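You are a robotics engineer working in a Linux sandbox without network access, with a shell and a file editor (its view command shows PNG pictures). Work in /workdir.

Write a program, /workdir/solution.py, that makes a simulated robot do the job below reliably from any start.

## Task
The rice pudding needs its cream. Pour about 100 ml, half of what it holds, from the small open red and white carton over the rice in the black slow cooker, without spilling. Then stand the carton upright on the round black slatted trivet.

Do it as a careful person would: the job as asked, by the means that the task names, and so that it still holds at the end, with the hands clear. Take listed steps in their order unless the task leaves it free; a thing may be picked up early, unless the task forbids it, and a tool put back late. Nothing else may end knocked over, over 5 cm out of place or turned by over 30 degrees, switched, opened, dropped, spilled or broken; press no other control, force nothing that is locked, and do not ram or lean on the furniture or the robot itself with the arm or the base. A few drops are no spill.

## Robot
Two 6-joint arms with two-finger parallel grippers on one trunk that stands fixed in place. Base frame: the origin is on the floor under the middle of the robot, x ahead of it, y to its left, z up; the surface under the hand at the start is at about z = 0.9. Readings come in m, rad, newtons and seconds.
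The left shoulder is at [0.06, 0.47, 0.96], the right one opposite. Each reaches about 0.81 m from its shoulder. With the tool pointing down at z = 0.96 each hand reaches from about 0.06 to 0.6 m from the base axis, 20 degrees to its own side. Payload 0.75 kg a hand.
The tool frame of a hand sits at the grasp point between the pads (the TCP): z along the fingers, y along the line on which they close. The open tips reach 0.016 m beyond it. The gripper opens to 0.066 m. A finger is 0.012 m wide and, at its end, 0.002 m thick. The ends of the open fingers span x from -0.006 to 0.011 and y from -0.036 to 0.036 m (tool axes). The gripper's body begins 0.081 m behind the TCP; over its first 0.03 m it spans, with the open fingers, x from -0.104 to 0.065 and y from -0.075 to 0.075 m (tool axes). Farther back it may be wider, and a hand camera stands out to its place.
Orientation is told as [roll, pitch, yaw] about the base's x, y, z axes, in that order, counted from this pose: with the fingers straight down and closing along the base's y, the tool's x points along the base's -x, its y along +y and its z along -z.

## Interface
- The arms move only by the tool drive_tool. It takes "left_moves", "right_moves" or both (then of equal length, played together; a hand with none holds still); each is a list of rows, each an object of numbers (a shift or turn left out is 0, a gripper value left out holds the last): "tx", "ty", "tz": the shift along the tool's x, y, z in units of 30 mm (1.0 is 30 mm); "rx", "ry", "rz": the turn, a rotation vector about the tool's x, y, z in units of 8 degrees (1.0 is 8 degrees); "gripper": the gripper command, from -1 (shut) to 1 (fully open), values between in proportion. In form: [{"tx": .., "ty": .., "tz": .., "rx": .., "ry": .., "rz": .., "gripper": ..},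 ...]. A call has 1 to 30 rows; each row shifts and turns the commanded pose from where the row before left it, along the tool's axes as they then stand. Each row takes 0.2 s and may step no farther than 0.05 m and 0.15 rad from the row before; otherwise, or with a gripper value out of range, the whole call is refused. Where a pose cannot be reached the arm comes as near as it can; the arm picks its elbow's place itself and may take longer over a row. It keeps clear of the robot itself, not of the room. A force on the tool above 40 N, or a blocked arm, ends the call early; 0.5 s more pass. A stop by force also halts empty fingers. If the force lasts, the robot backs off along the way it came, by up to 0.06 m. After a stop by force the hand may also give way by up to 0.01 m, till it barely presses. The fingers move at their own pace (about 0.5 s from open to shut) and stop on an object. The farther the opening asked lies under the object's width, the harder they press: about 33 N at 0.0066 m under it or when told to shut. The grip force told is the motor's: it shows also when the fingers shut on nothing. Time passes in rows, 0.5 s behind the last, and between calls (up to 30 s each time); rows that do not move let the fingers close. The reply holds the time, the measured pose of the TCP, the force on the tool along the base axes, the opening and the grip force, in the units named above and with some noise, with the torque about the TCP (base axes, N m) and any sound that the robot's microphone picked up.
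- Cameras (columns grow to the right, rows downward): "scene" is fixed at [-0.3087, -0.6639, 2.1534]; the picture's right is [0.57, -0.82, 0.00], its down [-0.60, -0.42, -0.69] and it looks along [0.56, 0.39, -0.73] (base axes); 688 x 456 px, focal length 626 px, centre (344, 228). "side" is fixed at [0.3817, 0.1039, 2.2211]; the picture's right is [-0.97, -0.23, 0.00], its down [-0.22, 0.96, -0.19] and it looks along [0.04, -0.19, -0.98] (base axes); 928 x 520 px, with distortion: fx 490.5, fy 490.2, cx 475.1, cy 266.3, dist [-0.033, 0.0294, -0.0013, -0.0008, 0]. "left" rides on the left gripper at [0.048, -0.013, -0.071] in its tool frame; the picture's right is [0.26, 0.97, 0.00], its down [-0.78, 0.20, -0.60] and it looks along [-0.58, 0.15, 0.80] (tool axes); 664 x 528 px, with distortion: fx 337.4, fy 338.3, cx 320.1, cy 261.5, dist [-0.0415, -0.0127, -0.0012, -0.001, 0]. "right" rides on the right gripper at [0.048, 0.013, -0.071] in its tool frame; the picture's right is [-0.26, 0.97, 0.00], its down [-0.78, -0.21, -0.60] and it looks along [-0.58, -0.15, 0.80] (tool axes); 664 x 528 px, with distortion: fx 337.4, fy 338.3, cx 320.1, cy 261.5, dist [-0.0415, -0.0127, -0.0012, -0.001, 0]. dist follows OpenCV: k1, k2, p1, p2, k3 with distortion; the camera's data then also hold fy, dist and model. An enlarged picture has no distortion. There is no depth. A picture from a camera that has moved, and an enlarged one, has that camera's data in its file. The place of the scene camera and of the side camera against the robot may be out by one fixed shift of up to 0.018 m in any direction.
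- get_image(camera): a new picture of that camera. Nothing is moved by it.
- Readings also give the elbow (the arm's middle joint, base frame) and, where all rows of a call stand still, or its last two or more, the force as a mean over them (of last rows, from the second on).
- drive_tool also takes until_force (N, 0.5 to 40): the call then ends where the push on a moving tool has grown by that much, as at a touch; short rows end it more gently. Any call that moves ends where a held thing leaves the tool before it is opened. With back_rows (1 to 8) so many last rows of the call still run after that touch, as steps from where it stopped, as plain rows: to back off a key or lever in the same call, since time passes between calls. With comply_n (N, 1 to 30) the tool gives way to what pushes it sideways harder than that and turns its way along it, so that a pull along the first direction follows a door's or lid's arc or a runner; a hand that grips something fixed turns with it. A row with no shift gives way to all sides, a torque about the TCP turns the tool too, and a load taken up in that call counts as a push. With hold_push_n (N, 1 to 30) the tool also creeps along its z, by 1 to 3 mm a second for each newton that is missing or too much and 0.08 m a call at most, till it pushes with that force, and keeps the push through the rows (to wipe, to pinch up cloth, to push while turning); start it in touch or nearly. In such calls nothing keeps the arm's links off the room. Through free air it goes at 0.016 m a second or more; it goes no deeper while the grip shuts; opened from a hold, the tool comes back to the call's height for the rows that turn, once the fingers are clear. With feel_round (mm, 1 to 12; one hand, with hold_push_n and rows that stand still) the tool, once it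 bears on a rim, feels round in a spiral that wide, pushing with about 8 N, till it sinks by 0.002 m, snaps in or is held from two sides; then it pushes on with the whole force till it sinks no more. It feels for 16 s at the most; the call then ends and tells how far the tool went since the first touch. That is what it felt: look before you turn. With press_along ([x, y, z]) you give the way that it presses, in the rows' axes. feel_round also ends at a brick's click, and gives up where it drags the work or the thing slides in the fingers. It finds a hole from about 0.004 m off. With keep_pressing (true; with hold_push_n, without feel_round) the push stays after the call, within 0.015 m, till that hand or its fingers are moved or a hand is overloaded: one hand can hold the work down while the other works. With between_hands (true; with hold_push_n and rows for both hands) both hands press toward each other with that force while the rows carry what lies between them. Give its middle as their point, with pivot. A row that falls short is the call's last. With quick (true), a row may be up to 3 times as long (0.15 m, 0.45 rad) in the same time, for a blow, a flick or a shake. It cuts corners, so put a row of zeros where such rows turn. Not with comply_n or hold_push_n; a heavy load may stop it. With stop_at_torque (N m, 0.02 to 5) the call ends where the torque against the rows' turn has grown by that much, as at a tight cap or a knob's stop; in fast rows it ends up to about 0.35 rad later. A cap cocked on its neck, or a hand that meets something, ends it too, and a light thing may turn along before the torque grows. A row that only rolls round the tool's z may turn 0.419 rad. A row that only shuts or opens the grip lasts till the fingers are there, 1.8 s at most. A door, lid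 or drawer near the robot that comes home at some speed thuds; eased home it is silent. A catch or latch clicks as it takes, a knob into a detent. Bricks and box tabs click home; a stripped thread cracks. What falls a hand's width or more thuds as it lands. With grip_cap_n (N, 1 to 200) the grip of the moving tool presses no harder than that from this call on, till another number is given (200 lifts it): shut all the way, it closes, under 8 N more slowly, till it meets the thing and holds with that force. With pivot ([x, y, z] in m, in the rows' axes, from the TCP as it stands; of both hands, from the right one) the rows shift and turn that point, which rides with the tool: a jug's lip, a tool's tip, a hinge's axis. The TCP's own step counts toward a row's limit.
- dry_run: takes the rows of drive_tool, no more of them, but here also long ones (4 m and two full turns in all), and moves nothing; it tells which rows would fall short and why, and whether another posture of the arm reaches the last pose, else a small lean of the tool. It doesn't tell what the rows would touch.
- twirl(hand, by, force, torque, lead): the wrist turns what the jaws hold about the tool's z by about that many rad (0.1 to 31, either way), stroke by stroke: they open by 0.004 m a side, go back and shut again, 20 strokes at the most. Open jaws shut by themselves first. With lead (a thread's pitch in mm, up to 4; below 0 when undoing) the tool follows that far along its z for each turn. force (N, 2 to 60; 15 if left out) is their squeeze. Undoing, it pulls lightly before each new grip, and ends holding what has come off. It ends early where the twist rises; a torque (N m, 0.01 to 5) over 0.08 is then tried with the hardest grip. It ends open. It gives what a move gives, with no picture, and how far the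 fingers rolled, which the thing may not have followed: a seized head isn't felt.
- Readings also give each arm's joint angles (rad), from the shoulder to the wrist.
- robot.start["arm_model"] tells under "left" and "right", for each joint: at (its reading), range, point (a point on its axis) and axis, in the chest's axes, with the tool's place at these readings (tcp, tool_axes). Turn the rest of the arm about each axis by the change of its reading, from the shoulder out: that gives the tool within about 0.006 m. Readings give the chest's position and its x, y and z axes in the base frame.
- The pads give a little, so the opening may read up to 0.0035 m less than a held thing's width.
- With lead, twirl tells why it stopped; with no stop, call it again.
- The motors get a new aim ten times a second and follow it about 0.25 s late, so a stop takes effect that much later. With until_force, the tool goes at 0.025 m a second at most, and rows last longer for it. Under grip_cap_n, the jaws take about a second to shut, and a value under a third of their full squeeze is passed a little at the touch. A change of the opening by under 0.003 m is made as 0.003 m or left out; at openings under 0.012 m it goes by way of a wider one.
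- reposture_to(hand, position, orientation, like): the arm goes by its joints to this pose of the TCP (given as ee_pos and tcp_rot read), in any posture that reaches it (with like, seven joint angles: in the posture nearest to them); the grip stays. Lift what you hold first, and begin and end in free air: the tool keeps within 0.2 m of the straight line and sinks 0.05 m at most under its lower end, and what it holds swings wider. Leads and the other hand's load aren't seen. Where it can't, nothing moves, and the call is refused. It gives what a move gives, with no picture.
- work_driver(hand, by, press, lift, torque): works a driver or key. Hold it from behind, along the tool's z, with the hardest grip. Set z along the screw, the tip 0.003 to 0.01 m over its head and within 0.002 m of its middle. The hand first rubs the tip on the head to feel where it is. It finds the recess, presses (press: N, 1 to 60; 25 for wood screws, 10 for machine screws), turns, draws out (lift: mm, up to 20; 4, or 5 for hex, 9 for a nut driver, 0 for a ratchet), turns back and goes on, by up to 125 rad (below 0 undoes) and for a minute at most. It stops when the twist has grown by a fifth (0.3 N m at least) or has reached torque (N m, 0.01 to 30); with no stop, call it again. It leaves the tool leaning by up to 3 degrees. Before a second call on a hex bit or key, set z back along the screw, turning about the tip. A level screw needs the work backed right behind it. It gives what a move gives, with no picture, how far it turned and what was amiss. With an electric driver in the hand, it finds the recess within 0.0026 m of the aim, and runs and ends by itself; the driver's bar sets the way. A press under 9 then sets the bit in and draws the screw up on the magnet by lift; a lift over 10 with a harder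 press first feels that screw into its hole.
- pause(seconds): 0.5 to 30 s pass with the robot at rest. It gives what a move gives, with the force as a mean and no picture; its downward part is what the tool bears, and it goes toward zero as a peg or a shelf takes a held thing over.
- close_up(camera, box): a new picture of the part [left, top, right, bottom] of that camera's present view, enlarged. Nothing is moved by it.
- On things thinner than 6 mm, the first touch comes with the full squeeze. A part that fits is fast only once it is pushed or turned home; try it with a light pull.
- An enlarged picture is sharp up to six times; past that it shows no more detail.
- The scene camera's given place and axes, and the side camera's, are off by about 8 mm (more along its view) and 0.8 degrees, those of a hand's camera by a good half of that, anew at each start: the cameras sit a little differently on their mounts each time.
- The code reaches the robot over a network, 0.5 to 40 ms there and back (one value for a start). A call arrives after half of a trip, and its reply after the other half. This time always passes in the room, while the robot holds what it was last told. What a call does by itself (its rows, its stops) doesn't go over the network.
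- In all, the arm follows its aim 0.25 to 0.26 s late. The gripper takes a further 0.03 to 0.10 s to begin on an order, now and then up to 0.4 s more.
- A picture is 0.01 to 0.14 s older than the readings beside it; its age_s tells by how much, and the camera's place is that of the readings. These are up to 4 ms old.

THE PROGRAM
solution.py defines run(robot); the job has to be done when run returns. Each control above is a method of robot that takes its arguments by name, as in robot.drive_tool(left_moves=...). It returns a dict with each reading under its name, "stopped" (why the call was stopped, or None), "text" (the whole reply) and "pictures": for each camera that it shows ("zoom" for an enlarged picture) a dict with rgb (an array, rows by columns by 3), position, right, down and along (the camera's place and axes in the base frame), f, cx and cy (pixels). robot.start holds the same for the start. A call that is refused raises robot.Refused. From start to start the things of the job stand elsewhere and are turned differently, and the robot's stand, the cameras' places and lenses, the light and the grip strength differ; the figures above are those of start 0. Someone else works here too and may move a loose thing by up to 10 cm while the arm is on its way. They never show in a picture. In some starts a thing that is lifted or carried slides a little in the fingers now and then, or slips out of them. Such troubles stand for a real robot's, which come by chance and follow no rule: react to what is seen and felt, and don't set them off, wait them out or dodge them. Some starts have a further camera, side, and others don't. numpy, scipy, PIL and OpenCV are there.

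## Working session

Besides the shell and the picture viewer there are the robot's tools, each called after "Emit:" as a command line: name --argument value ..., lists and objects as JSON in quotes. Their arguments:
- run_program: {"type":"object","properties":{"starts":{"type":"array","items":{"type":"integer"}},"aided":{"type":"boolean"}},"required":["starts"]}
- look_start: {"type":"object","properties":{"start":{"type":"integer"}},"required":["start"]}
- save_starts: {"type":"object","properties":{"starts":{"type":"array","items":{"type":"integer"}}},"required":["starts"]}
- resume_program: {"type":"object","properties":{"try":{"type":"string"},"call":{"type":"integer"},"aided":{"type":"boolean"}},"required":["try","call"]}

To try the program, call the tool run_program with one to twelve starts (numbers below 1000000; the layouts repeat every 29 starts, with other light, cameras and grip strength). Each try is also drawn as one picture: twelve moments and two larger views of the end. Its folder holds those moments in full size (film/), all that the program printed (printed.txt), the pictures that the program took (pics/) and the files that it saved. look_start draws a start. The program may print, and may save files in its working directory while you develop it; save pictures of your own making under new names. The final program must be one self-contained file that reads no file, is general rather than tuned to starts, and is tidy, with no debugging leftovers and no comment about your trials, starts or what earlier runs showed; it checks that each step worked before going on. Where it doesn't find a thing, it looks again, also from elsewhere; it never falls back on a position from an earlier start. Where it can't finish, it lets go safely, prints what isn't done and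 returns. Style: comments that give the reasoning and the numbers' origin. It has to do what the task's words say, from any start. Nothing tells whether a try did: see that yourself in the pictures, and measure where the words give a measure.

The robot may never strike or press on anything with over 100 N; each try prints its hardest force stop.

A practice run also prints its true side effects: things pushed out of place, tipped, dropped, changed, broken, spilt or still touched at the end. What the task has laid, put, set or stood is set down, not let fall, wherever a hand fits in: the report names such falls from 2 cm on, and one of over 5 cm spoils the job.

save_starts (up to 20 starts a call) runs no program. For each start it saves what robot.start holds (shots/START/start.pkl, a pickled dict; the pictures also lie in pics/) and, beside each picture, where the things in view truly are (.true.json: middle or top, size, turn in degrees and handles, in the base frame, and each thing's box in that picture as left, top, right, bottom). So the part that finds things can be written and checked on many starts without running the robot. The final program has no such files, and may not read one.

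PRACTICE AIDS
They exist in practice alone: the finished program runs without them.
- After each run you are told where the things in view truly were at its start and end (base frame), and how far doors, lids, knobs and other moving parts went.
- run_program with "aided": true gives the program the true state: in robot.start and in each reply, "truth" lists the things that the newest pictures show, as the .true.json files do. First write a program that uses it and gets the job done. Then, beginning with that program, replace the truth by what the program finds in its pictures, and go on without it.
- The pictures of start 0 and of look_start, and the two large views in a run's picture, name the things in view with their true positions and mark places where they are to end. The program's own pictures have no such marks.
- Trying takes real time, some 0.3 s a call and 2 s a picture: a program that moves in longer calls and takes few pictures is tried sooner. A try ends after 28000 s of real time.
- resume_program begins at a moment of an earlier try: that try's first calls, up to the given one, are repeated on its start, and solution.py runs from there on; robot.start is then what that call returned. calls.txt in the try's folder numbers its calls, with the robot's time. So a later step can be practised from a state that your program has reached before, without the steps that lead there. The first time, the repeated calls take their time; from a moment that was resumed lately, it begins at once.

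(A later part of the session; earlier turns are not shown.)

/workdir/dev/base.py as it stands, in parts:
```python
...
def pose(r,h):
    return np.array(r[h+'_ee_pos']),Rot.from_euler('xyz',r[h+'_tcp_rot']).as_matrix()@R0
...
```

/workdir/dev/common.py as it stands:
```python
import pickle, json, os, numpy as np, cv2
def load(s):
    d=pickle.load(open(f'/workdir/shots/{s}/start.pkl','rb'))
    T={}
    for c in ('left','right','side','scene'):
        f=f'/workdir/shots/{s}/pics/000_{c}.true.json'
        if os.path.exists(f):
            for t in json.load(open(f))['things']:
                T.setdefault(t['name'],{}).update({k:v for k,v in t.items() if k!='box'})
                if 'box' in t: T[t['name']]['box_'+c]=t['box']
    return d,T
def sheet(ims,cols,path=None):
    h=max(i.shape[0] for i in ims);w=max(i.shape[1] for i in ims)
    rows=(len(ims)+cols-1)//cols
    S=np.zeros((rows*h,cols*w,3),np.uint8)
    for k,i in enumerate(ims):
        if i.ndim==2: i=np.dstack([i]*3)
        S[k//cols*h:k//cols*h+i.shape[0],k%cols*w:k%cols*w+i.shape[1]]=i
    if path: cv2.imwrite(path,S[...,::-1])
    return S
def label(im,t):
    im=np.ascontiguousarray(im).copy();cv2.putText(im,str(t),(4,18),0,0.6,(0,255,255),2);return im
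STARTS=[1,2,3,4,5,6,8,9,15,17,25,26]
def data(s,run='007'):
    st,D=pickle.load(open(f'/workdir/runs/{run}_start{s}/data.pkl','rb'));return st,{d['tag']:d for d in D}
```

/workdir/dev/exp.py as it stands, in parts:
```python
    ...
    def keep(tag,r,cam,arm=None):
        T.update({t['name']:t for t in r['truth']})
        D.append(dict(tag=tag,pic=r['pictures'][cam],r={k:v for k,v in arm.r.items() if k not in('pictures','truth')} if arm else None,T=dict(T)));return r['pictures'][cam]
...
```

View /workdir/dev/a.png

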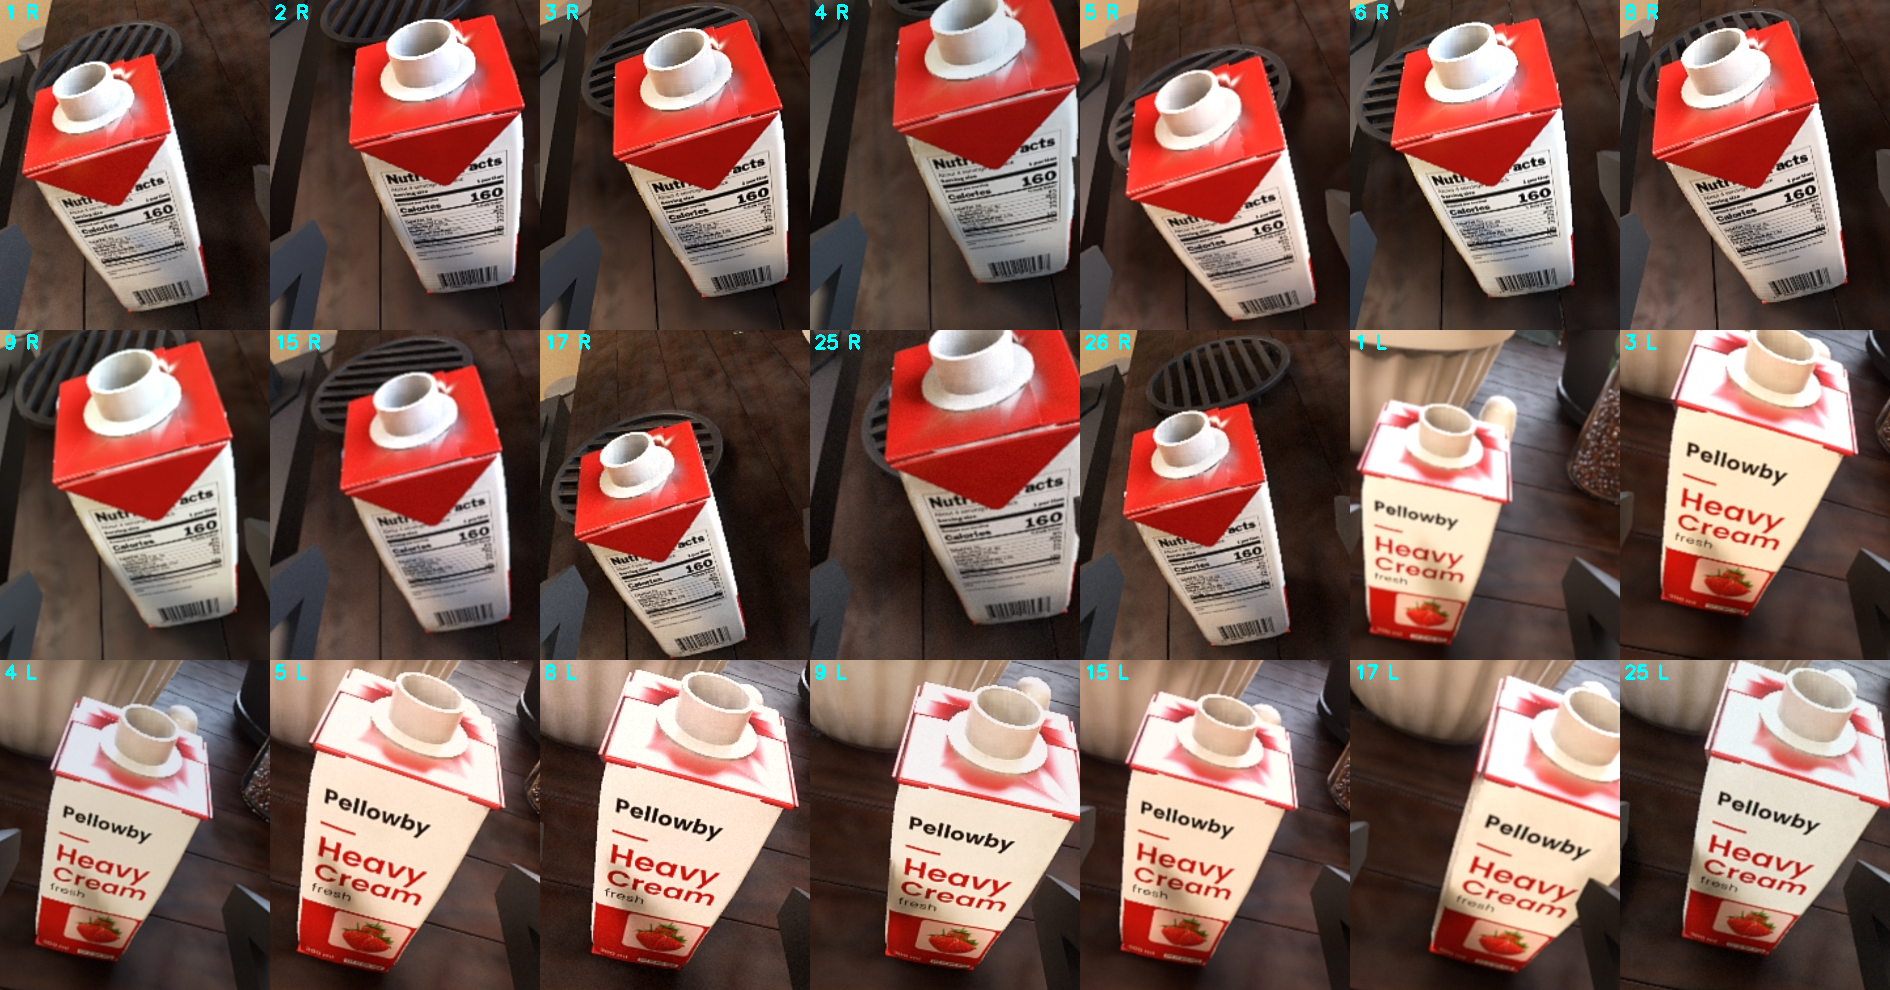

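```bash
cd /workdir/dev; cat > vis.py <<'E'
import cv2
import numpy as np
from scipy.spatial.transform import Rotation

UP = np.array([0.0, 0.0, 1.0])
COUNTER = 0.9
CARTON_HALF, CARTON_TOP, SPOUT_TOP, SPOUT_RADIUS = 0.0275, 0.120, 0.133, 0.0105
BODY, BULGE = 0.0265, 0.0015


def turn(vector):
    return Rotation.from_rotvec(vector).as_matrix()


def unit(v):
    return v / np.linalg.norm(v, axis=-1, keepdims=True)


def grid(*axes):
    return np.stack(np.meshgrid(*axes, indexing="ij"), -1).reshape(-1, len(axes))


def ring(radius, z, n):
    a = np.arange(n) * 2 * np.pi / n
    return (np.c_[radius * np.cos(a), radius * np.sin(a), np.full(n, z)],
            np.c_[-np.sin(a), np.cos(a), np.zeros(n)])


class View:
    def __init__(self, pic, shift=np.zeros(3)):
        self.rgb = pic["rgb"].astype(np.float32)
        self.eye = np.array(pic["position"]) + shift
        self.axes = np.c_[pic["right"], pic["down"], pic["along"]]
        self.focal = np.array([pic["f"], pic.get("fy", pic["f"])])
        self.centre = np.array([pic["cx"], pic["cy"]])
        self.dist = pic.get("dist", np.zeros(5))
        self.slopes = {}

    def project(self, points):
        d = (points - self.eye) @ self.axes
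        z = np.maximum(d[..., 2], 1e-3)
        x, y = d[..., 0] / z, d[..., 1] / z
        k1, k2, p1, p2, _ = self.dist
        r2 = np.minimum(x * x + y * y, 2.0)
        k = 1 + k1 * r2 + k2 * r2 * r2
        return np.stack([x * k + 2 * p1 * x * y + p2 * (r2 + 2 * x * x),
                         y * k + 2 * p2 * x * y + p1 * (r2 + 2 * y * y)], -1) * self.focal + self.centre

    def pixels_per_m(self, point):
        return self.focal[0] / max((point - self.eye) @ self.axes[:, 2], 0.02)

    def sample(self, image, points):
        uv = np.clip(self.project(points), -1e4, 1e4).astype(np.float32)
        return np.concatenate([cv2.remap(image, uv[i:i + 30000], None, cv2.INTER_LINEAR)
                               for i in range(0, len(uv), 30000)])

    def steps(self, points, tangents, blur):
        """Step in log colour across the edges, toward the right of their tangents in the picture."""
        blur = round(max(blur, 1.0), 1)
        if blur not in self.slopes:
            log = cv2.GaussianBlur(np.log(self.rgb + 12), (0, 0), blur)
            self.slopes[blur] = [cv2.Sobel(log, -1, *d) * (blur * 2.5 / 8) for d in ((1, 0), (0, 1))]
        along = unit(self.project(points + 1e-4 * tangents) - self.project(points) + 1e-12)
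        du, dv = (self.sample(s, points) for s in self.slopes[blur])
        return dv * along[..., :1] - du * along[..., 1:]


def climb(score, x, spread, rounds=8, tries=300):
    rng = np.random.default_rng(0)
    x, root = np.array(x, float), np.diag(spread)
    for _ in range(rounds):
        X = x + rng.standard_normal((tries, len(x))) @ root.T
        best = X[np.argsort(score(X))[-tries // 8:]]
        cov = (best - x).T @ (best - x) / len(best)
        x, root = best.mean(0), np.linalg.cholesky(0.8 * cov + 0.2 * root @ root.T)
    return x, score(x[None])[0]


def carton_edges(eye):
    """eye in the carton's frame."""
    t = np.linspace(-0.85, 0.85, 10)
    z = np.linspace(0.008, CARTON_TOP - 0.008, 14)
    faces = [turn(UP * k * np.pi / 2) for k in range(4)]
    seen = [(eye @ F)[0] > BODY for F in faces]
    outline, inner = [], [ring(SPOUT_RADIUS, SPOUT_TOP, 14)]
    for k, F in enumerate(faces):
        top = np.outer(t, F[:, 1]) * CARTON_HALF + F[:, 0] * CARTON_HALF + UP * CARTON_TOP
        across = np.tile(F[:, 1], (len(t), 1))
        if seen[k]:
            inner.append((top, across))
            outline.append(((np.outer(t, F[:, 1]) + F[:, 0]) * BODY, -across))
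        else:
            outline.append((top, -across))
        if seen[k] != seen[(k + 1) % 4]:
            half = BODY + BULGE * np.sin(np.pi * z / CARTON_TOP)
            corner = np.outer(half, F[:, 0] + F[:, 1]) + np.outer(z, UP)
            outline.append((corner, np.tile(-UP if seen[k] else UP, (len(z), 1))))
    points, tangents = (np.vstack(part) for part in zip(*outline, *inner))
    return points, tangents, sum(len(p) for p, _ in outline)


def fit_carton(view, foot, axes, slack=0.012, lean=0.06):
    middle = UP * CARTON_TOP * 0.7
    centre = foot + axes @ middle
    scale = view.pixels_per_m(centre)
    depth = np.eye(3) + np.outer(*[unit(centre - view.eye)] * 2)
    x = np.zeros(6)
    for blur, spread in ((0.004, 1.0), (0.0015, 0.3), (0.0005, 0.1)):
        R = turn(x[3:]) @ axes
        points, tangents, n = carton_edges((view.eye - centre - depth @ x[:3]) @ R + middle)

        def score(X):
            R = turn(X[:, 3:]) @ axes
            P = (centre + X[:, :3] @ depth)[:, None] + (points - middle) @ R.transpose(0, 2, 1)
            step = view.steps(P, tangents @ R.transpose(0, 2, 1), blur * scale)
            e = np.c_[np.maximum(step[:, :n, 0], 0), np.abs(step[:, n:]).max(2)]
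            return (e / (e + 0.4)).mean(1) - 0.004 * (X[:, 3:5] ** 2).sum(1) / lean ** 2

        x, quality = climb(score, x, spread * np.r_[[slack] * 3, lean, lean, 0.15])
    R = turn(x[3:]) @ axes
    return centre + depth @ x[:3] - R @ middle, R, quality
E
cat > tc.py <<'E'
from common import *
import vis,time,sys
from vis import *
from base import pose
np.set_printoptions(suppress=True,linewidth=170)
Mm,X=pickle.load(open('ba.pkl','rb'))
def view(s,d):
    h=d['tag'].split('_')[0];p,R=pose(d['r'],h);return View(d['pic'],R@X[s,h][:3])
def draw(v,foot,R,col=(0,255,0),im=None):
    if im is None: im=v.rgb.astype(np.uint8).copy()
    P,T,n=carton_edges((v.eye-foot)@R)
    for u,w in v.project(foot+P@R.T):cv2.circle(im,(int(round(u)),int(round(w))),1,col,-1)
    return im
if __name__=='__main__':
  ims=[]
  for s in STARTS:
    st,D=data(s)
    for t,d in D.items():
        if t[-7:-1]!='carton':continue
        v=view(s,d);C=np.array(d['T']['heavy cream carton']['centre'])*[1,1,0]+[0,0,.9]
        t0=time.time();f,R,q=fit_carton(v,C,np.eye(3));p,_=pose(d['r'],t.split('_')[0])
        e=(p-f)@R+C-p
        print(s,t,'tcp err',(e*1000).round(1),'rot',-np.degrees(Rotation.from_matrix(R).as_rotvec()).round(1),round(q,2),round(time.time()-t0,2))
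        if t[-1]=='2':ims.append(label(draw(v,f,R)[:330,185:455],f'{s}'))
  sheet(ims,7,'a.png')
E
python3 tc.py
```

```text
1 right_carton0 tcp err [-2.7 -0.1  4.4] rot [ 2.   0.8 -0.3] 0.65 0.17
1 right_carton1 tcp err [ 6.  -3.8  6.6] rot [ 1.8  0.9 -1.4] 0.6 0.14
1 right_carton2 tcp err [ 8.5 -4.9  6.3] rot [ 1.9  0.9 -1.8] 0.55 0.15
1 left_carton0 tcp err [ 2.4 -9.   0.6] rot [ 0.7 -4.   0.3] 0.58 0.15
1 left_carton1 tcp err [ -4.8 -11.2   7.7] rot [ 1.6 -3.9 -1.9] 0.48 0.13
1 left_carton2 tcp err [ -5.7 -11.9   7.6] rot [ 2.  -4.1 -2.7] 0.4 0.14
2 right_carton0 tcp err [ -2.4  -5.5 -10.4] rot [-1.8  0.2  0.3] 0.65 0.13
2 right_carton1 tcp err [-6.5 -1.1 -7.2] rot [-2.  -0.6  2.3] 0.6 0.13
2 right_carton2 tcp err [-5.7  3.1 -7.3] rot [-2.2 -0.6  3.3] 0.52 0.14
3 right_carton0 tcp err [-5.1  3.1 -6.5] rot [-1.9  1.9 -2.6] 0.68 0.12
3 right_carton1 tcp err [-6.5 -0.1 -7.4] rot [-1.2  2.4 -0.9] 0.62 0.13
3 right_carton2 tcp err [-7.4 -1.3 -4.9] rot [-2.3  2.3 -0.9] 0.55 0.13
3 left_carton0 tcp err [ -3.1  -7.7 -11.4] rot [-0.9  1.2  0.6] 0.59 0.14
3 left_carton1 tcp err [-3.6 -1.6 -9.5] rot [ 0.1  1.6 -0.9] 0.49 0.13
3 left_carton2 tcp err [-7.2 -3.5 -9. ] rot [-0.7 -0.6  4.1] 0.39 0.14
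4 right_carton0 tcp err [ -5.4  -3.9 -15.7] rot [-3.4  2.  -0.4] 0.63 0.12
4 right_carton1 tcp err [-10.3   1.5 -12.5] rot [-2.8  1.5  2.5] 0.57 0.13
4 right_carton2 tcp err [-10.6   5.1 -11. ] rot [-2.9  0.9  4.1] 0.44 0.14
4 left_carton0 tcp err [-1.3 -2.8 -1.6] rot [-1.8 -1.1  1.6] 0.59 0.14
4 left_carton1 tcp err [-2.3 -3.8  0.6] rot [-1.3 -0.8  0.3] 0.5 0.13
4 left_carton2 tcp err [-3.2 -3.7  0.4] rot [-1.2 -1.2 -0. ] 0.42 0.13
5 right_carton0 tcp err [-3.9  3.4 -6.9] rot [-1.5  3.8 -3. ] 0.67 0.14
5 right_carton1 tcp err [-2.  -1.2 -1.1] rot [ 0.2  3.9 -0.7] 0.61 0.13
5 right_carton2 tcp err [-0.4  2.9 -0.8] rot [-0.2  4.1  0.2] 0.53 0.13
5 left_carton0 tcp err [ 2.  -1.6 -5.8] rot [-1.5 -1.1  4.5] 0.57 0.14
5 left_carton1 tcp err [-0.   0.5 -0.8] rot [-1.5 -1.5  1.9] 0.42 0.13
5 left_carton2 tcp err [ 2.3  1.4 -1.8] rot [-2.  -1.8  2.5] 0.38 0.14
6 right_carton0 tcp err [-2.6  0.5 -6.1] rot [-1.5 -0.   0.4] 0.68 0.12
6 right_carton1 tcp err [-1.  -1.7 -2.2] rot [-1.2 -0.   1.6] 0.59 0.13
6 right_carton2 tcp err [-0.3 -0.5 -3.1] rot [-0.9 -0.1  2.2] 0.52 0.13
8 right_carton0 tcp err [-2.   2.7  0.6] rot [ 0.6  1.6 -3.8] 0.66 0.12
8 right_carton1 tcp err [1.2 0.6 0.2] rot [ 0.1  2.6 -2.7] 0.57 0.12
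8 right_carton2 tcp err [ 1.8  0.2 -0.7] rot [ 0.1  2.4 -2.4] 0.54 0.13
8 left_carton0 tcp err [-1.7 -0.5 -6.8] rot [1.8 0.5 0.8] 0.61 0.13
8 left_carton1 tcp err [-0.   2.5 -4.7] rot [2.5 0.4 0.1] 0.47 0.12
8 left_carton2 tcp err [ 2.   3.9 -6. ] rot [1.6 0.3 1. ] 0.42 0.13
9 right_carton0 tcp err [ -4.1   7.3 -11.8] rot [-2.8  0.2 -2.2] 0.63 0.12
9 right_carton1 tcp err [ -7.2   2.  -10. ] rot [-1.8  0.5 -0.4] 0.59 0.12
9 right_carton2 tcp err [-7.6  4.6 -9.5] rot [-2.6  0.5  0.6] 0.51 0.13
9 left_carton0 tcp err [ 4.1 10.1 -6.2] rot [ 4.3  3.3 -0.5] 0.58 0.13
9 left_carton1 tcp err [ 3.9 13.5 -5.4] rot [ 5.2  2.2 -0.1] 0.48 0.13
9 left_carton2 tcp err [ 3.8 14.2 -4.4] rot [4.3 1.2 0.8] 0.41 0.14
15 right_carton0 tcp err [-3.1  3.4 -6.7] rot [-1.3  1.4  0.6] 0.64 0.13
15 right_carton1 tcp err [-1.4  1.8 -1.2] rot [-0.3  1.2  1.2] 0.59 0.13
15 right_carton2 tcp err [ 0.6  1.6 -0.5] rot [0.1 1.3 2.1] 0.53 0.14
15 left_carton0 tcp err [-0.2 -0.5 -2.2] rot [ 0.6 -1.7  2.3] 0.59 0.14
15 left_carton1 tcp err [-2.6 -0.5  2.5] rot [ 1.1 -2.3  0.2] 0.48 0.13
15 left_carton2 tcp err [-3.9 -1.4  3.4] rot [ 0.6 -2.7  1.3] 0.41 0.13
17 right_carton0 tcp err [ 1.5 -0.8 11.2] rot [ 3.9 -0.  -2.3] 0.68 0.12
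17 right_carton1 tcp err [ 9.9 -7.1 14.1] rot [ 3.1  0.6 -4.2] 0.63 0.13
17 right_carton2 tcp err [13.9 -6.7 11.1] rot [ 2.9  0.9 -4.1] 0.55 0.13
17 left_carton0 tcp err [  5.7   8.3 -15.5] rot [0.3 4.  2.5] 0.55 0.13
17 left_carton1 tcp err [ 10.5  14.5 -14.3] rot [0.2 3.7 2.8] 0.48 0.13
17 left_carton2 tcp err [  9.1  16.  -13.3] rot [-0.2  2.5  3.9] 0.43 0.14
25 right_carton0 tcp err [ -5.3  -2.1 -18.4] rot [-4.   0.8 -0.1] 0.66 0.12
25 right_carton1 tcp err [-11.3   3.7 -13.2] rot [-3.1  0.3  3. ] 0.6 0.12
25 right_carton2 tcp err [-13.2   4.3 -11.3] rot [-2.  -0.1  3.5] 0.44 0.13
25 left_carton0 tcp err [ 3.5  5.2 -8.4] rot [0.1 3.7 1.2] 0.56 0.14
25 left_carton1 tcp err [ 4.9  8.8 -6.6] rot [0.7 3.7 0.8] 0.47 0.12
25 left_carton2 tcp err [ 5.5 10.5 -9.3] rot [-0.1  2.6  1.8] 0.39 0.13
26 right_carton0 tcp err [0.9 0.2 3.9] rot [ 2.  -0.6  0.8] 0.64 0.12
26 right_carton1 tcp err [ 8.8 -2.4  7.7] rot [ 2.1 -0.2  0.2] 0.59 0.12
26 right_carton2 tcp err [10.1 -3.2  7.5] rot [ 2.2 -0.4 -0.2] 0.54 0.13
```

View /workdir/dev/a.png

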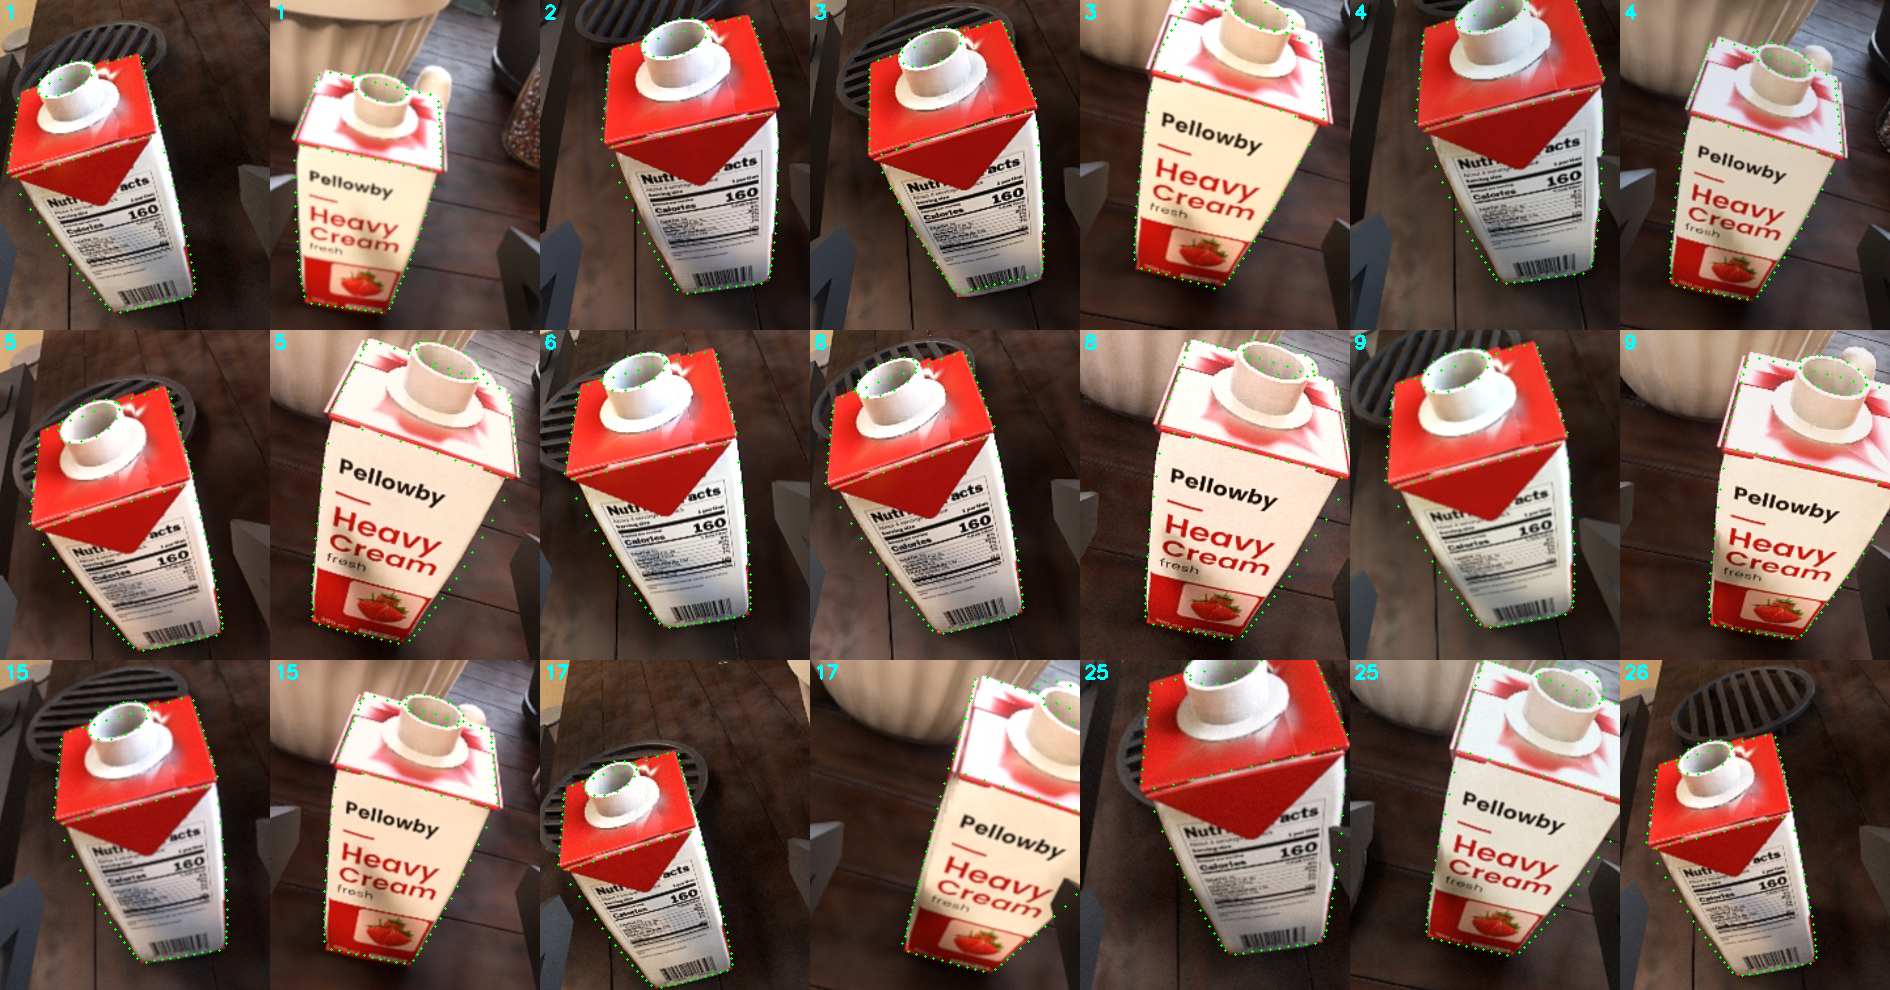

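```bash
cd /workdir/dev; python3 - <<'E'
s=open('vis.py').read()
a=s.index('def carton_edges');b=s.index('def fit_carton')
s=s[:a]+'''def carton_edges(eye):
    """eye in the carton's frame."""
    t = np.linspace(-0.85, 0.85, 10)
    z = np.linspace(0.008, CARTON_TOP - 0.008, 14)
    outline, inner, walls = [], [ring(SPOUT_RADIUS, SPOUT_TOP, 14)], []
    for k in range(4):
        out, along, _ = turn(UP * k * np.pi / 2).T
        edge = out + np.outer(t, along)
        top, tangents = edge * CARTON_HALF + UP * CARTON_TOP, np.tile(along, (len(t), 1))
        if eye @ out > BODY:
            inner.append((top, tangents))
            outline.append((edge * FOOT, -tangents))
        else:
            outline.append((top, -tangents))
        for u in np.linspace(-1, 1, 7):
            belly = np.sin(np.pi * z / CARTON_TOP)
            walls.append(np.outer(BODY + CORNER * belly, out + u * along) + np.outer(BULGE * (1 - u * u) * belly, out) + np.outer(z, UP))
    walls = np.array(walls)
    bearing = (walls - eye) @ np.cross(UP, eye) / ((eye - walls)[..., :2] @ eye[:2])
    for pick, way in ((bearing.argmax(0), -UP), (bearing.argmin(0), UP)):
        outline.append((walls[pick, np.arange(len(z))], np.tile(way, (len(z), 1))))
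    points, tangents = (np.vstack(part) for part in zip(*outline, *inner))
    return points, tangents, sum(len(p) for p, _ in outline)


'''+s[b:]
s=s.replace('BODY, BULGE = 0.0265, 0.0015','BODY, BULGE, CORNER, FOOT = 0.026, 0.002, 0.0, 0.026')
open('vis.py','w').write(s)
E
cat > tc2.py <<'E'
from tc import *
V=[]
for s in STARTS:
    st,D=data(s)
    for t,d in D.items():
        if t[-7:-1]=='carton':V.append((s,t,view(s,d),np.array(d['T']['heavy cream carton']['centre'])*[1,1,0]+[0,0,.9]))
N=['CARTON_HALF','CARTON_TOP','SPOUT_RADIUS','BODY','BULGE','CORNER','FOOT']
def q(v,f,R,blur):
    P,T,n=carton_edges((v.eye-f)@R);st=v.steps((f+P@R.T)[None],(T@R.T)[None],blur*v.pixels_per_m(f+UP*.08))
    e=np.c_[np.maximum(st[:,:n,0],0),np.abs(st[:,n:]).max(2)];return (e/(e+.4)).mean()
for it in range(7):
    F=[fit_carton(v,C,np.eye(3)) for s,t,v,C in V];print(np.mean([f[2] for f in F]),{n:round(getattr(vis,n),4) for n in N},flush=True)
    for n in N:
        x0=getattr(vis,n);sc=[];ds=np.arange(-3,4)*.0004
        for d in ds:
            setattr(vis,n,x0+d);sc.append(np.mean([q(v,f,R,.0007) for (s,t,v,C),(f,R,_) in zip(V,F)]))
        setattr(vis,n,x0+ds[np.argmax(sc)])
sheet([label(draw(v,f,R)[:330,185:455],f'{s}') for (s,t,v,C),(f,R,_) in zip(V,F) if t[-1]=='2'],7,'a.png')
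E
time python3 tc2.py
```

```text
0.5828345357198073 {'CARTON_HALF': 0.0275, 'CARTON_TOP': 0.12, 'SPOUT_RADIUS': 0.0105, 'BODY': 0.026, 'BULGE': 0.002, 'CORNER': 0.0, 'FOOT': 0.026}
0.5833784724993668 {'CARTON_HALF': np.float64(0.0275), 'CARTON_TOP': np.float64(0.12), 'SPOUT_RADIUS': np.float64(0.0105), 'BODY': np.float64(0.026), 'BULGE': np.float64(0.0024), 'CORNER': np.float64(0.0), 'FOOT': np.float64(0.026)}
0.5833784724993668 {'CARTON_HALF': np.float64(0.0275), 'CARTON_TOP': np.float64(0.12), 'SPOUT_RADIUS': np.float64(0.0105), 'BODY': np.float64(0.026), 'BULGE': np.float64(0.0024), 'CORNER': np.float64(0.0), 'FOOT': np.float64(0.026)}
0.5833784724993668 {'CARTON_HALF': np.float64(0.0275), 'CARTON_TOP': np.float64(0.12), 'SPOUT_RADIUS': np.float64(0.0105), 'BODY': np.float64(0.026), 'BULGE': np.float64(0.0024), 'CORNER': np.float64(0.0), 'FOOT': np.float64(0.026)}
0.5833784724993668 {'CARTON_HALF': np.float64(0.0275), 'CARTON_TOP': np.float64(0.12), 'SPOUT_RADIUS': np.float64(0.0105), 'BODY': np.float64(0.026), 'BULGE': np.float64(0.0024), 'CORNER': np.float64(0.0), 'FOOT': np.float64(0.026)}
0.5833784724993668 {'CARTON_HALF': np.float64(0.0275), 'CARTON_TOP': np.float64(0.12), 'SPOUT_RADIUS': np.float64(0.0105), 'BODY': np.float64(0.026), 'BULGE': np.float64(0.0024), 'CORNER': np.float64(0.0), 'FOOT': np.float64(0.026)}
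0.5833784724993668 {'CARTON_HALF': np.float64(0.0275), 'CARTON_TOP': np.float64(0.12), 'SPOUT_RADIUS': np.float64(0.0105), 'BODY': np.float64(0.026), 'BULGE': np.float64(0.0024), 'CORNER': np.float64(0.0), 'FOOT': np.float64(0.026)}
real	1m10.721s
user	1m8.295s
sys	0m2.600s
```

View /workdir/dev/a.png

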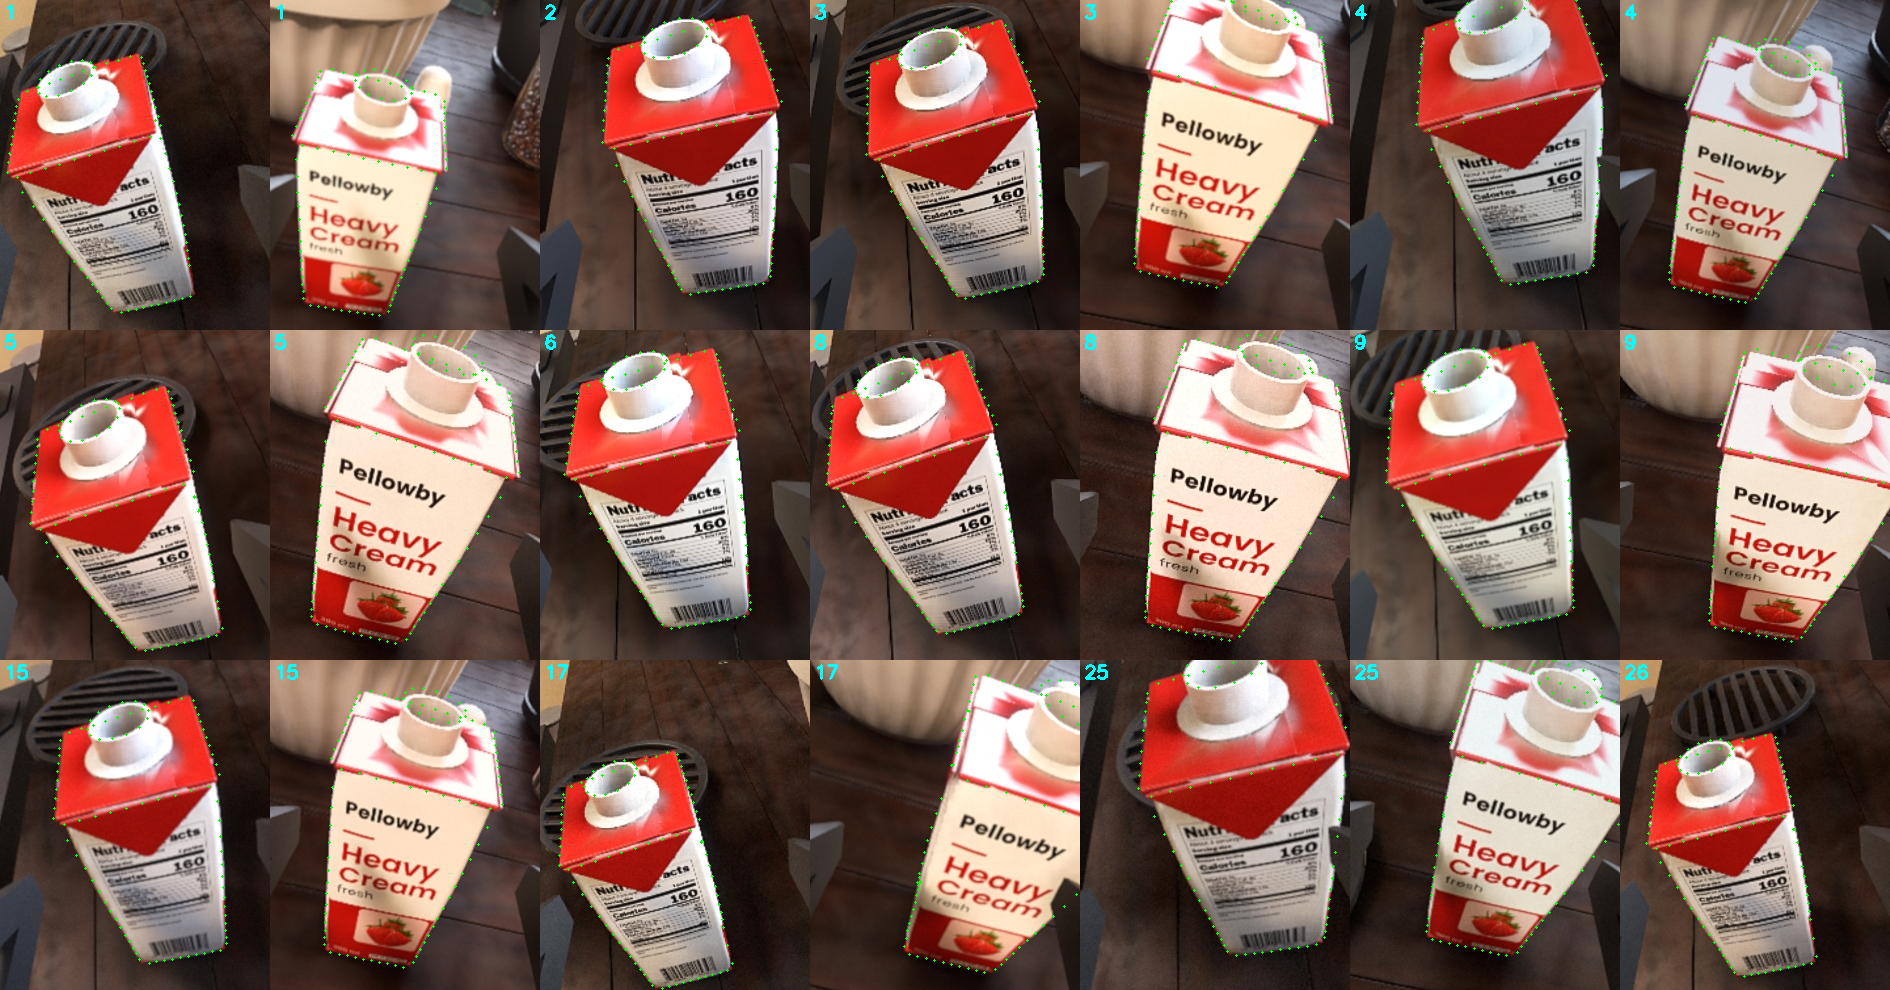

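```bash
cd /workdir/dev; cat > tc3.py <<'E'
from tc import *
V=[]
for s in STARTS:
    st,D=data(s)
    for t,d in D.items():
        if t[-7:-1]=='carton':V.append((s,t,view(s,d),np.array(d['T']['heavy cream carton']['centre'])*[1,1,0]+[0,0,.9]))
F=[fit_carton(v,C,np.eye(3)) for s,t,v,C in V]
par=dict(hx=.0265,hy=.028,top=.12,sx=-.003,sy=0,sr=.0105,bx=.026,by=.026,bulge=.0024,fx=.026,fy=.026,flap=.026,fw=.026,fr=.015,fz=.121,slope=0)
def model(p,eye):
    t=np.linspace(-.85,.85,10);z=np.linspace(.008,.105,14);E=[];walls=[]
    a,b=ring(p['sr'],.133,14);E.append((a+[p['sx'],p['sy'],0],b,'spout'))
    a,b=ring(p['fr'],p['fz'],20);k=(a[:,:2]@unit(eye[:2]))>-.2*p['fr'];E.append((a+[p['sx'],p['sy'],0],b*k[:,None],'flange'))
    for k in range(4):
        out,along,_=turn(UP*k*np.pi/2).T;edge=out+np.outer(t,along);T=np.tile(along,(10,1));seen=eye@out>.026
        tp=edge*[p['hx'],p['hy'],0];E.append((tp+np.outer(p['top']+p['slope']*tp[:,0]/.026,UP),T,'top%d'%k));E.append((edge*[p['fx'],p['fy'],0],T*seen,'foot%d'%k))
        if k%2:
            for sg in(1,-1):
                A=out*p['hy']+sg*along*p['fw']+UP*p['top'];B=out*p['hy']+UP*(p['top']-p['flap']);u=np.linspace(.15,.9,6)[:,None];E.append((A+u*(B-A),np.tile(unit(B-A),(6,1))*seen,'flap'))
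        for u in np.linspace(-1,1,7):
            walls.append((out+u*along)*[p['bx'],p['by'],0]+np.outer(p['bulge']*(1-u*u)*np.sin(np.pi*z/.12),out)+np.outer(z,UP))
    walls=np.array(walls);bearing=(walls-eye)@np.cross(UP,eye)/((eye-walls)[...,:2]@eye[:2])
    for pick in(bearing.argmax(0),bearing.argmin(0)):E.append((walls[pick,np.arange(14)],np.tile(UP,(14,1)),'side'))
    return np.vstack([e[0] for e in E]),np.vstack([e[1] for e in E]),np.concatenate([[e[2]]*len(e[0]) for e in E])
N=list(par);x0=np.array(list(par.values()),float);x=x0.copy();poses=[(f,R) for f,R,_ in F]
for it,reach in enumerate([.003]*3+[.002]*4+[.001]*4):
    H=np.diag(np.full(len(x),1/.003**2));g=(x-x0)/.003**2;keep=[];allr=[];alln=[]
    for (s,t,v,C),(f,R) in zip(V,poses):
        eye=(v.eye-f)@R;P,T,names=model(dict(zip(N,x)),eye);W=f+P@R.T;uv=v.project(W);al=unit(v.project(W+1e-4*T@R.T)-uv+1e-12);n=np.c_[-al[:,1],al[:,0]]
        sc=v.pixels_per_m(f+UP*.08);o=np.arange(-reach*sc-1,reach*sc+1.1,.25);S=(uv[:,None]+o[None,:,None]*n[:,None]).astype('f')
        L=cv2.GaussianBlur(np.sqrt(v.rgb),(0,0),1);e=np.linalg.norm(np.gradient(cv2.remap(L,S,None,1),axis=1),axis=2);j=e.argmax(1)
        ok=(abs(T).sum(1)>0)&(j>0)&(j<len(o)-1)&(e.max(1)>.08)&(uv[:,1]>5);tg=uv+o[j,None]*n
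        def res(y):
            P=model(dict(zip(N,y[6:])),eye)[0];return ((v.project(f+y[:3]+P@(turn(y[3:6])@R).T)-tg)*n).sum(1)*ok
        y=np.r_[np.zeros(6),x];r=res(y);J=np.array([(res(y+1e-6*d)-r)/1e-6 for d in np.eye(len(y))]).T;J[abs(J)>1e4]=0;w=1/(1+r*r)
        A=J.T@(J*w[:,None]);b=J.T@(w*r);Ai=np.linalg.inv(A[:6,:6]);H+=A[6:,6:]-A[6:,:6]@Ai@A[:6,6:];g+=b[6:]-A[6:,:6]@Ai@b[:6];keep.append((Ai,A[:6,6:],b[:6]));allr+=list(r[ok]);alln+=list(names[ok])
    d=-np.linalg.solve(H,g);x+=d
    for i,(Ai,B,b) in enumerate(keep):
        y=-Ai@(b+B@d);poses[i]=(poses[i][0]+y[:3],turn(y[3:])@poses[i][1])
    print(it,np.median(np.abs(allr)).round(2),len(allr),dict(zip(N,(x*1000).round(1).tolist())))
allr=np.array(allr);alln=np.array(alln);print({str(k):float(np.median(abs(allr[alln==k])).round(2)) for k in set(alln)})
ims=[]
for (s,t,v,C),(f,R) in zip(V,poses):
    if t[-1]=='2':
        im=v.rgb.astype(np.uint8).copy();P,T,_=model(dict(zip(N,x)),(v.eye-f)@R)
        for u,w in v.project(f+P[abs(T).sum(1)>0]@R.T):cv2.circle(im,(int(round(u)),int(round(w))),1,(0,255,0),-1)
        ims.append(im[:330,185:455])
sheet(ims,7,'a.png');pickle.dump({(s,t):p for (s,t,v,C),p in zip(V,poses)},open('cposes.pkl','wb'))
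E
time python3 tc3.py
```

```text
0 1.0 6895 {'hx': 26.8, 'hy': 28.2, 'top': 120.3, 'sx': -1.5, 'sy': -0.1, 'sr': 10.4, 'bx': 26.2, 'by': 26.4, 'bulge': 2.2, 'fx': 26.6, 'fy': 26.6, 'flap': 25.2, 'fw': 24.1, 'fr': 15.4, 'fz': 121.9, 'slope': -0.2}
1 0.61 7005 {'hx': 26.9, 'hy': 28.2, 'top': 120.5, 'sx': -0.8, 'sy': -0.1, 'sr': 10.2, 'bx': 26.2, 'by': 26.5, 'bulge': 2.1, 'fx': 26.7, 'fy': 26.6, 'flap': 25.0, 'fw': 24.2, 'fr': 15.8, 'fz': 122.3, 'slope': -0.2}
2 0.53 7013 {'hx': 26.8, 'hy': 28.3, 'top': 120.6, 'sx': -0.6, 'sy': -0.0, 'sr': 10.2, 'bx': 26.2, 'by': 26.6, 'bulge': 2.0, 'fx': 26.8, 'fy': 26.5, 'flap': 24.9, 'fw': 24.1, 'fr': 15.9, 'fz': 122.4, 'slope': -0.2}
3 0.49 6963 {'hx': 26.9, 'hy': 28.3, 'top': 120.6, 'sx': -0.4, 'sy': 0.0, 'sr': 10.2, 'bx': 26.2, 'by': 26.6, 'bulge': 1.9, 'fx': 26.9, 'fy': 26.5, 'flap': 24.8, 'fw': 24.1, 'fr': 16.0, 'fz': 122.4, 'slope': -0.2}
4 0.49 6953 {'hx': 26.9, 'hy': 28.4, 'top': 120.5, 'sx': -0.3, 'sy': 0.0, 'sr': 10.2, 'bx': 26.2, 'by': 26.7, 'bulge': 1.9, 'fx': 27.2, 'fy': 26.6, 'flap': 24.8, 'fw': 24.1, 'fr': 16.1, 'fz': 122.4, 'slope': -0.2}
5 0.48 6953 {'hx': 26.9, 'hy': 28.4, 'top': 120.5, 'sx': -0.3, 'sy': 0.1, 'sr': 10.2, 'bx': 26.2, 'by': 26.7, 'bulge': 1.9, 'fx': 27.2, 'fy': 26.6, 'flap': 24.8, 'fw': 24.1, 'fr': 16.1, 'fz': 122.4, 'slope': -0.2}
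6 0.48 6957 {'hx': 26.9, 'hy': 28.4, 'top': 120.5, 'sx': -0.2, 'sy': 0.1, 'sr': 10.2, 'bx': 26.2, 'by': 26.7, 'bulge': 1.9, 'fx': 27.1, 'fy': 26.5, 'flap': 24.8, 'fw': 24.1, 'fr': 16.1, 'fz': 122.4, 'slope': -0.2}
7 0.43 6724 {'hx': 26.9, 'hy': 28.4, 'top': 120.5, 'sx': -0.2, 'sy': 0.1, 'sr': 10.2, 'bx': 26.2, 'by': 26.8, 'bulge': 1.9, 'fx': 27.1, 'fy': 26.6, 'flap': 24.9, 'fw': 24.2, 'fr': 16.2, 'fz': 122.4, 'slope': -0.2}
8 0.41 6712 {'hx': 26.9, 'hy': 28.4, 'top': 120.5, 'sx': -0.2, 'sy': 0.1, 'sr': 10.2, 'bx': 26.2, 'by': 26.8, 'bulge': 1.9, 'fx': 26.9, 'fy': 26.6, 'flap': 24.9, 'fw': 24.1, 'fr': 16.1, 'fz': 122.4, 'slope': -0.1}
9 0.41 6712 {'hx': 27.0, 'hy': 28.4, 'top': 120.5, 'sx': -0.2, 'sy': 0.1, 'sr': 10.2, 'bx': 26.3, 'by': 26.8, 'bulge': 1.9, 'fx': 27.0, 'fy': 26.7, 'flap': 24.9, 'fw': 24.2, 'fr': 16.2, 'fz': 122.3, 'slope': -0.1}
10 0.41 6715 {'hx': 26.9, 'hy': 28.4, 'top': 120.5, 'sx': -0.2, 'sy': 0.1, 'sr': 10.2, 'bx': 26.2, 'by': 26.8, 'bulge': 1.9, 'fx': 26.9, 'fy': 26.6, 'flap': 24.9, 'fw': 24.2, 'fr': 16.1, 'fz': 122.4, 'slope': -0.1}
{'top3': 0.32, 'foot0': 0.62, 'flap': 0.47, 'top0': 0.38, 'side': 0.49, 'foot3': 0.37, 'top1': 0.36, 'flange': 0.34, 'spout': 0.62, 'top2': 0.39, 'foot1': 0.31, 'foot2': 0.45}
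real	0m26.143s
user	0m23.525s
sys	0m2.593s
```

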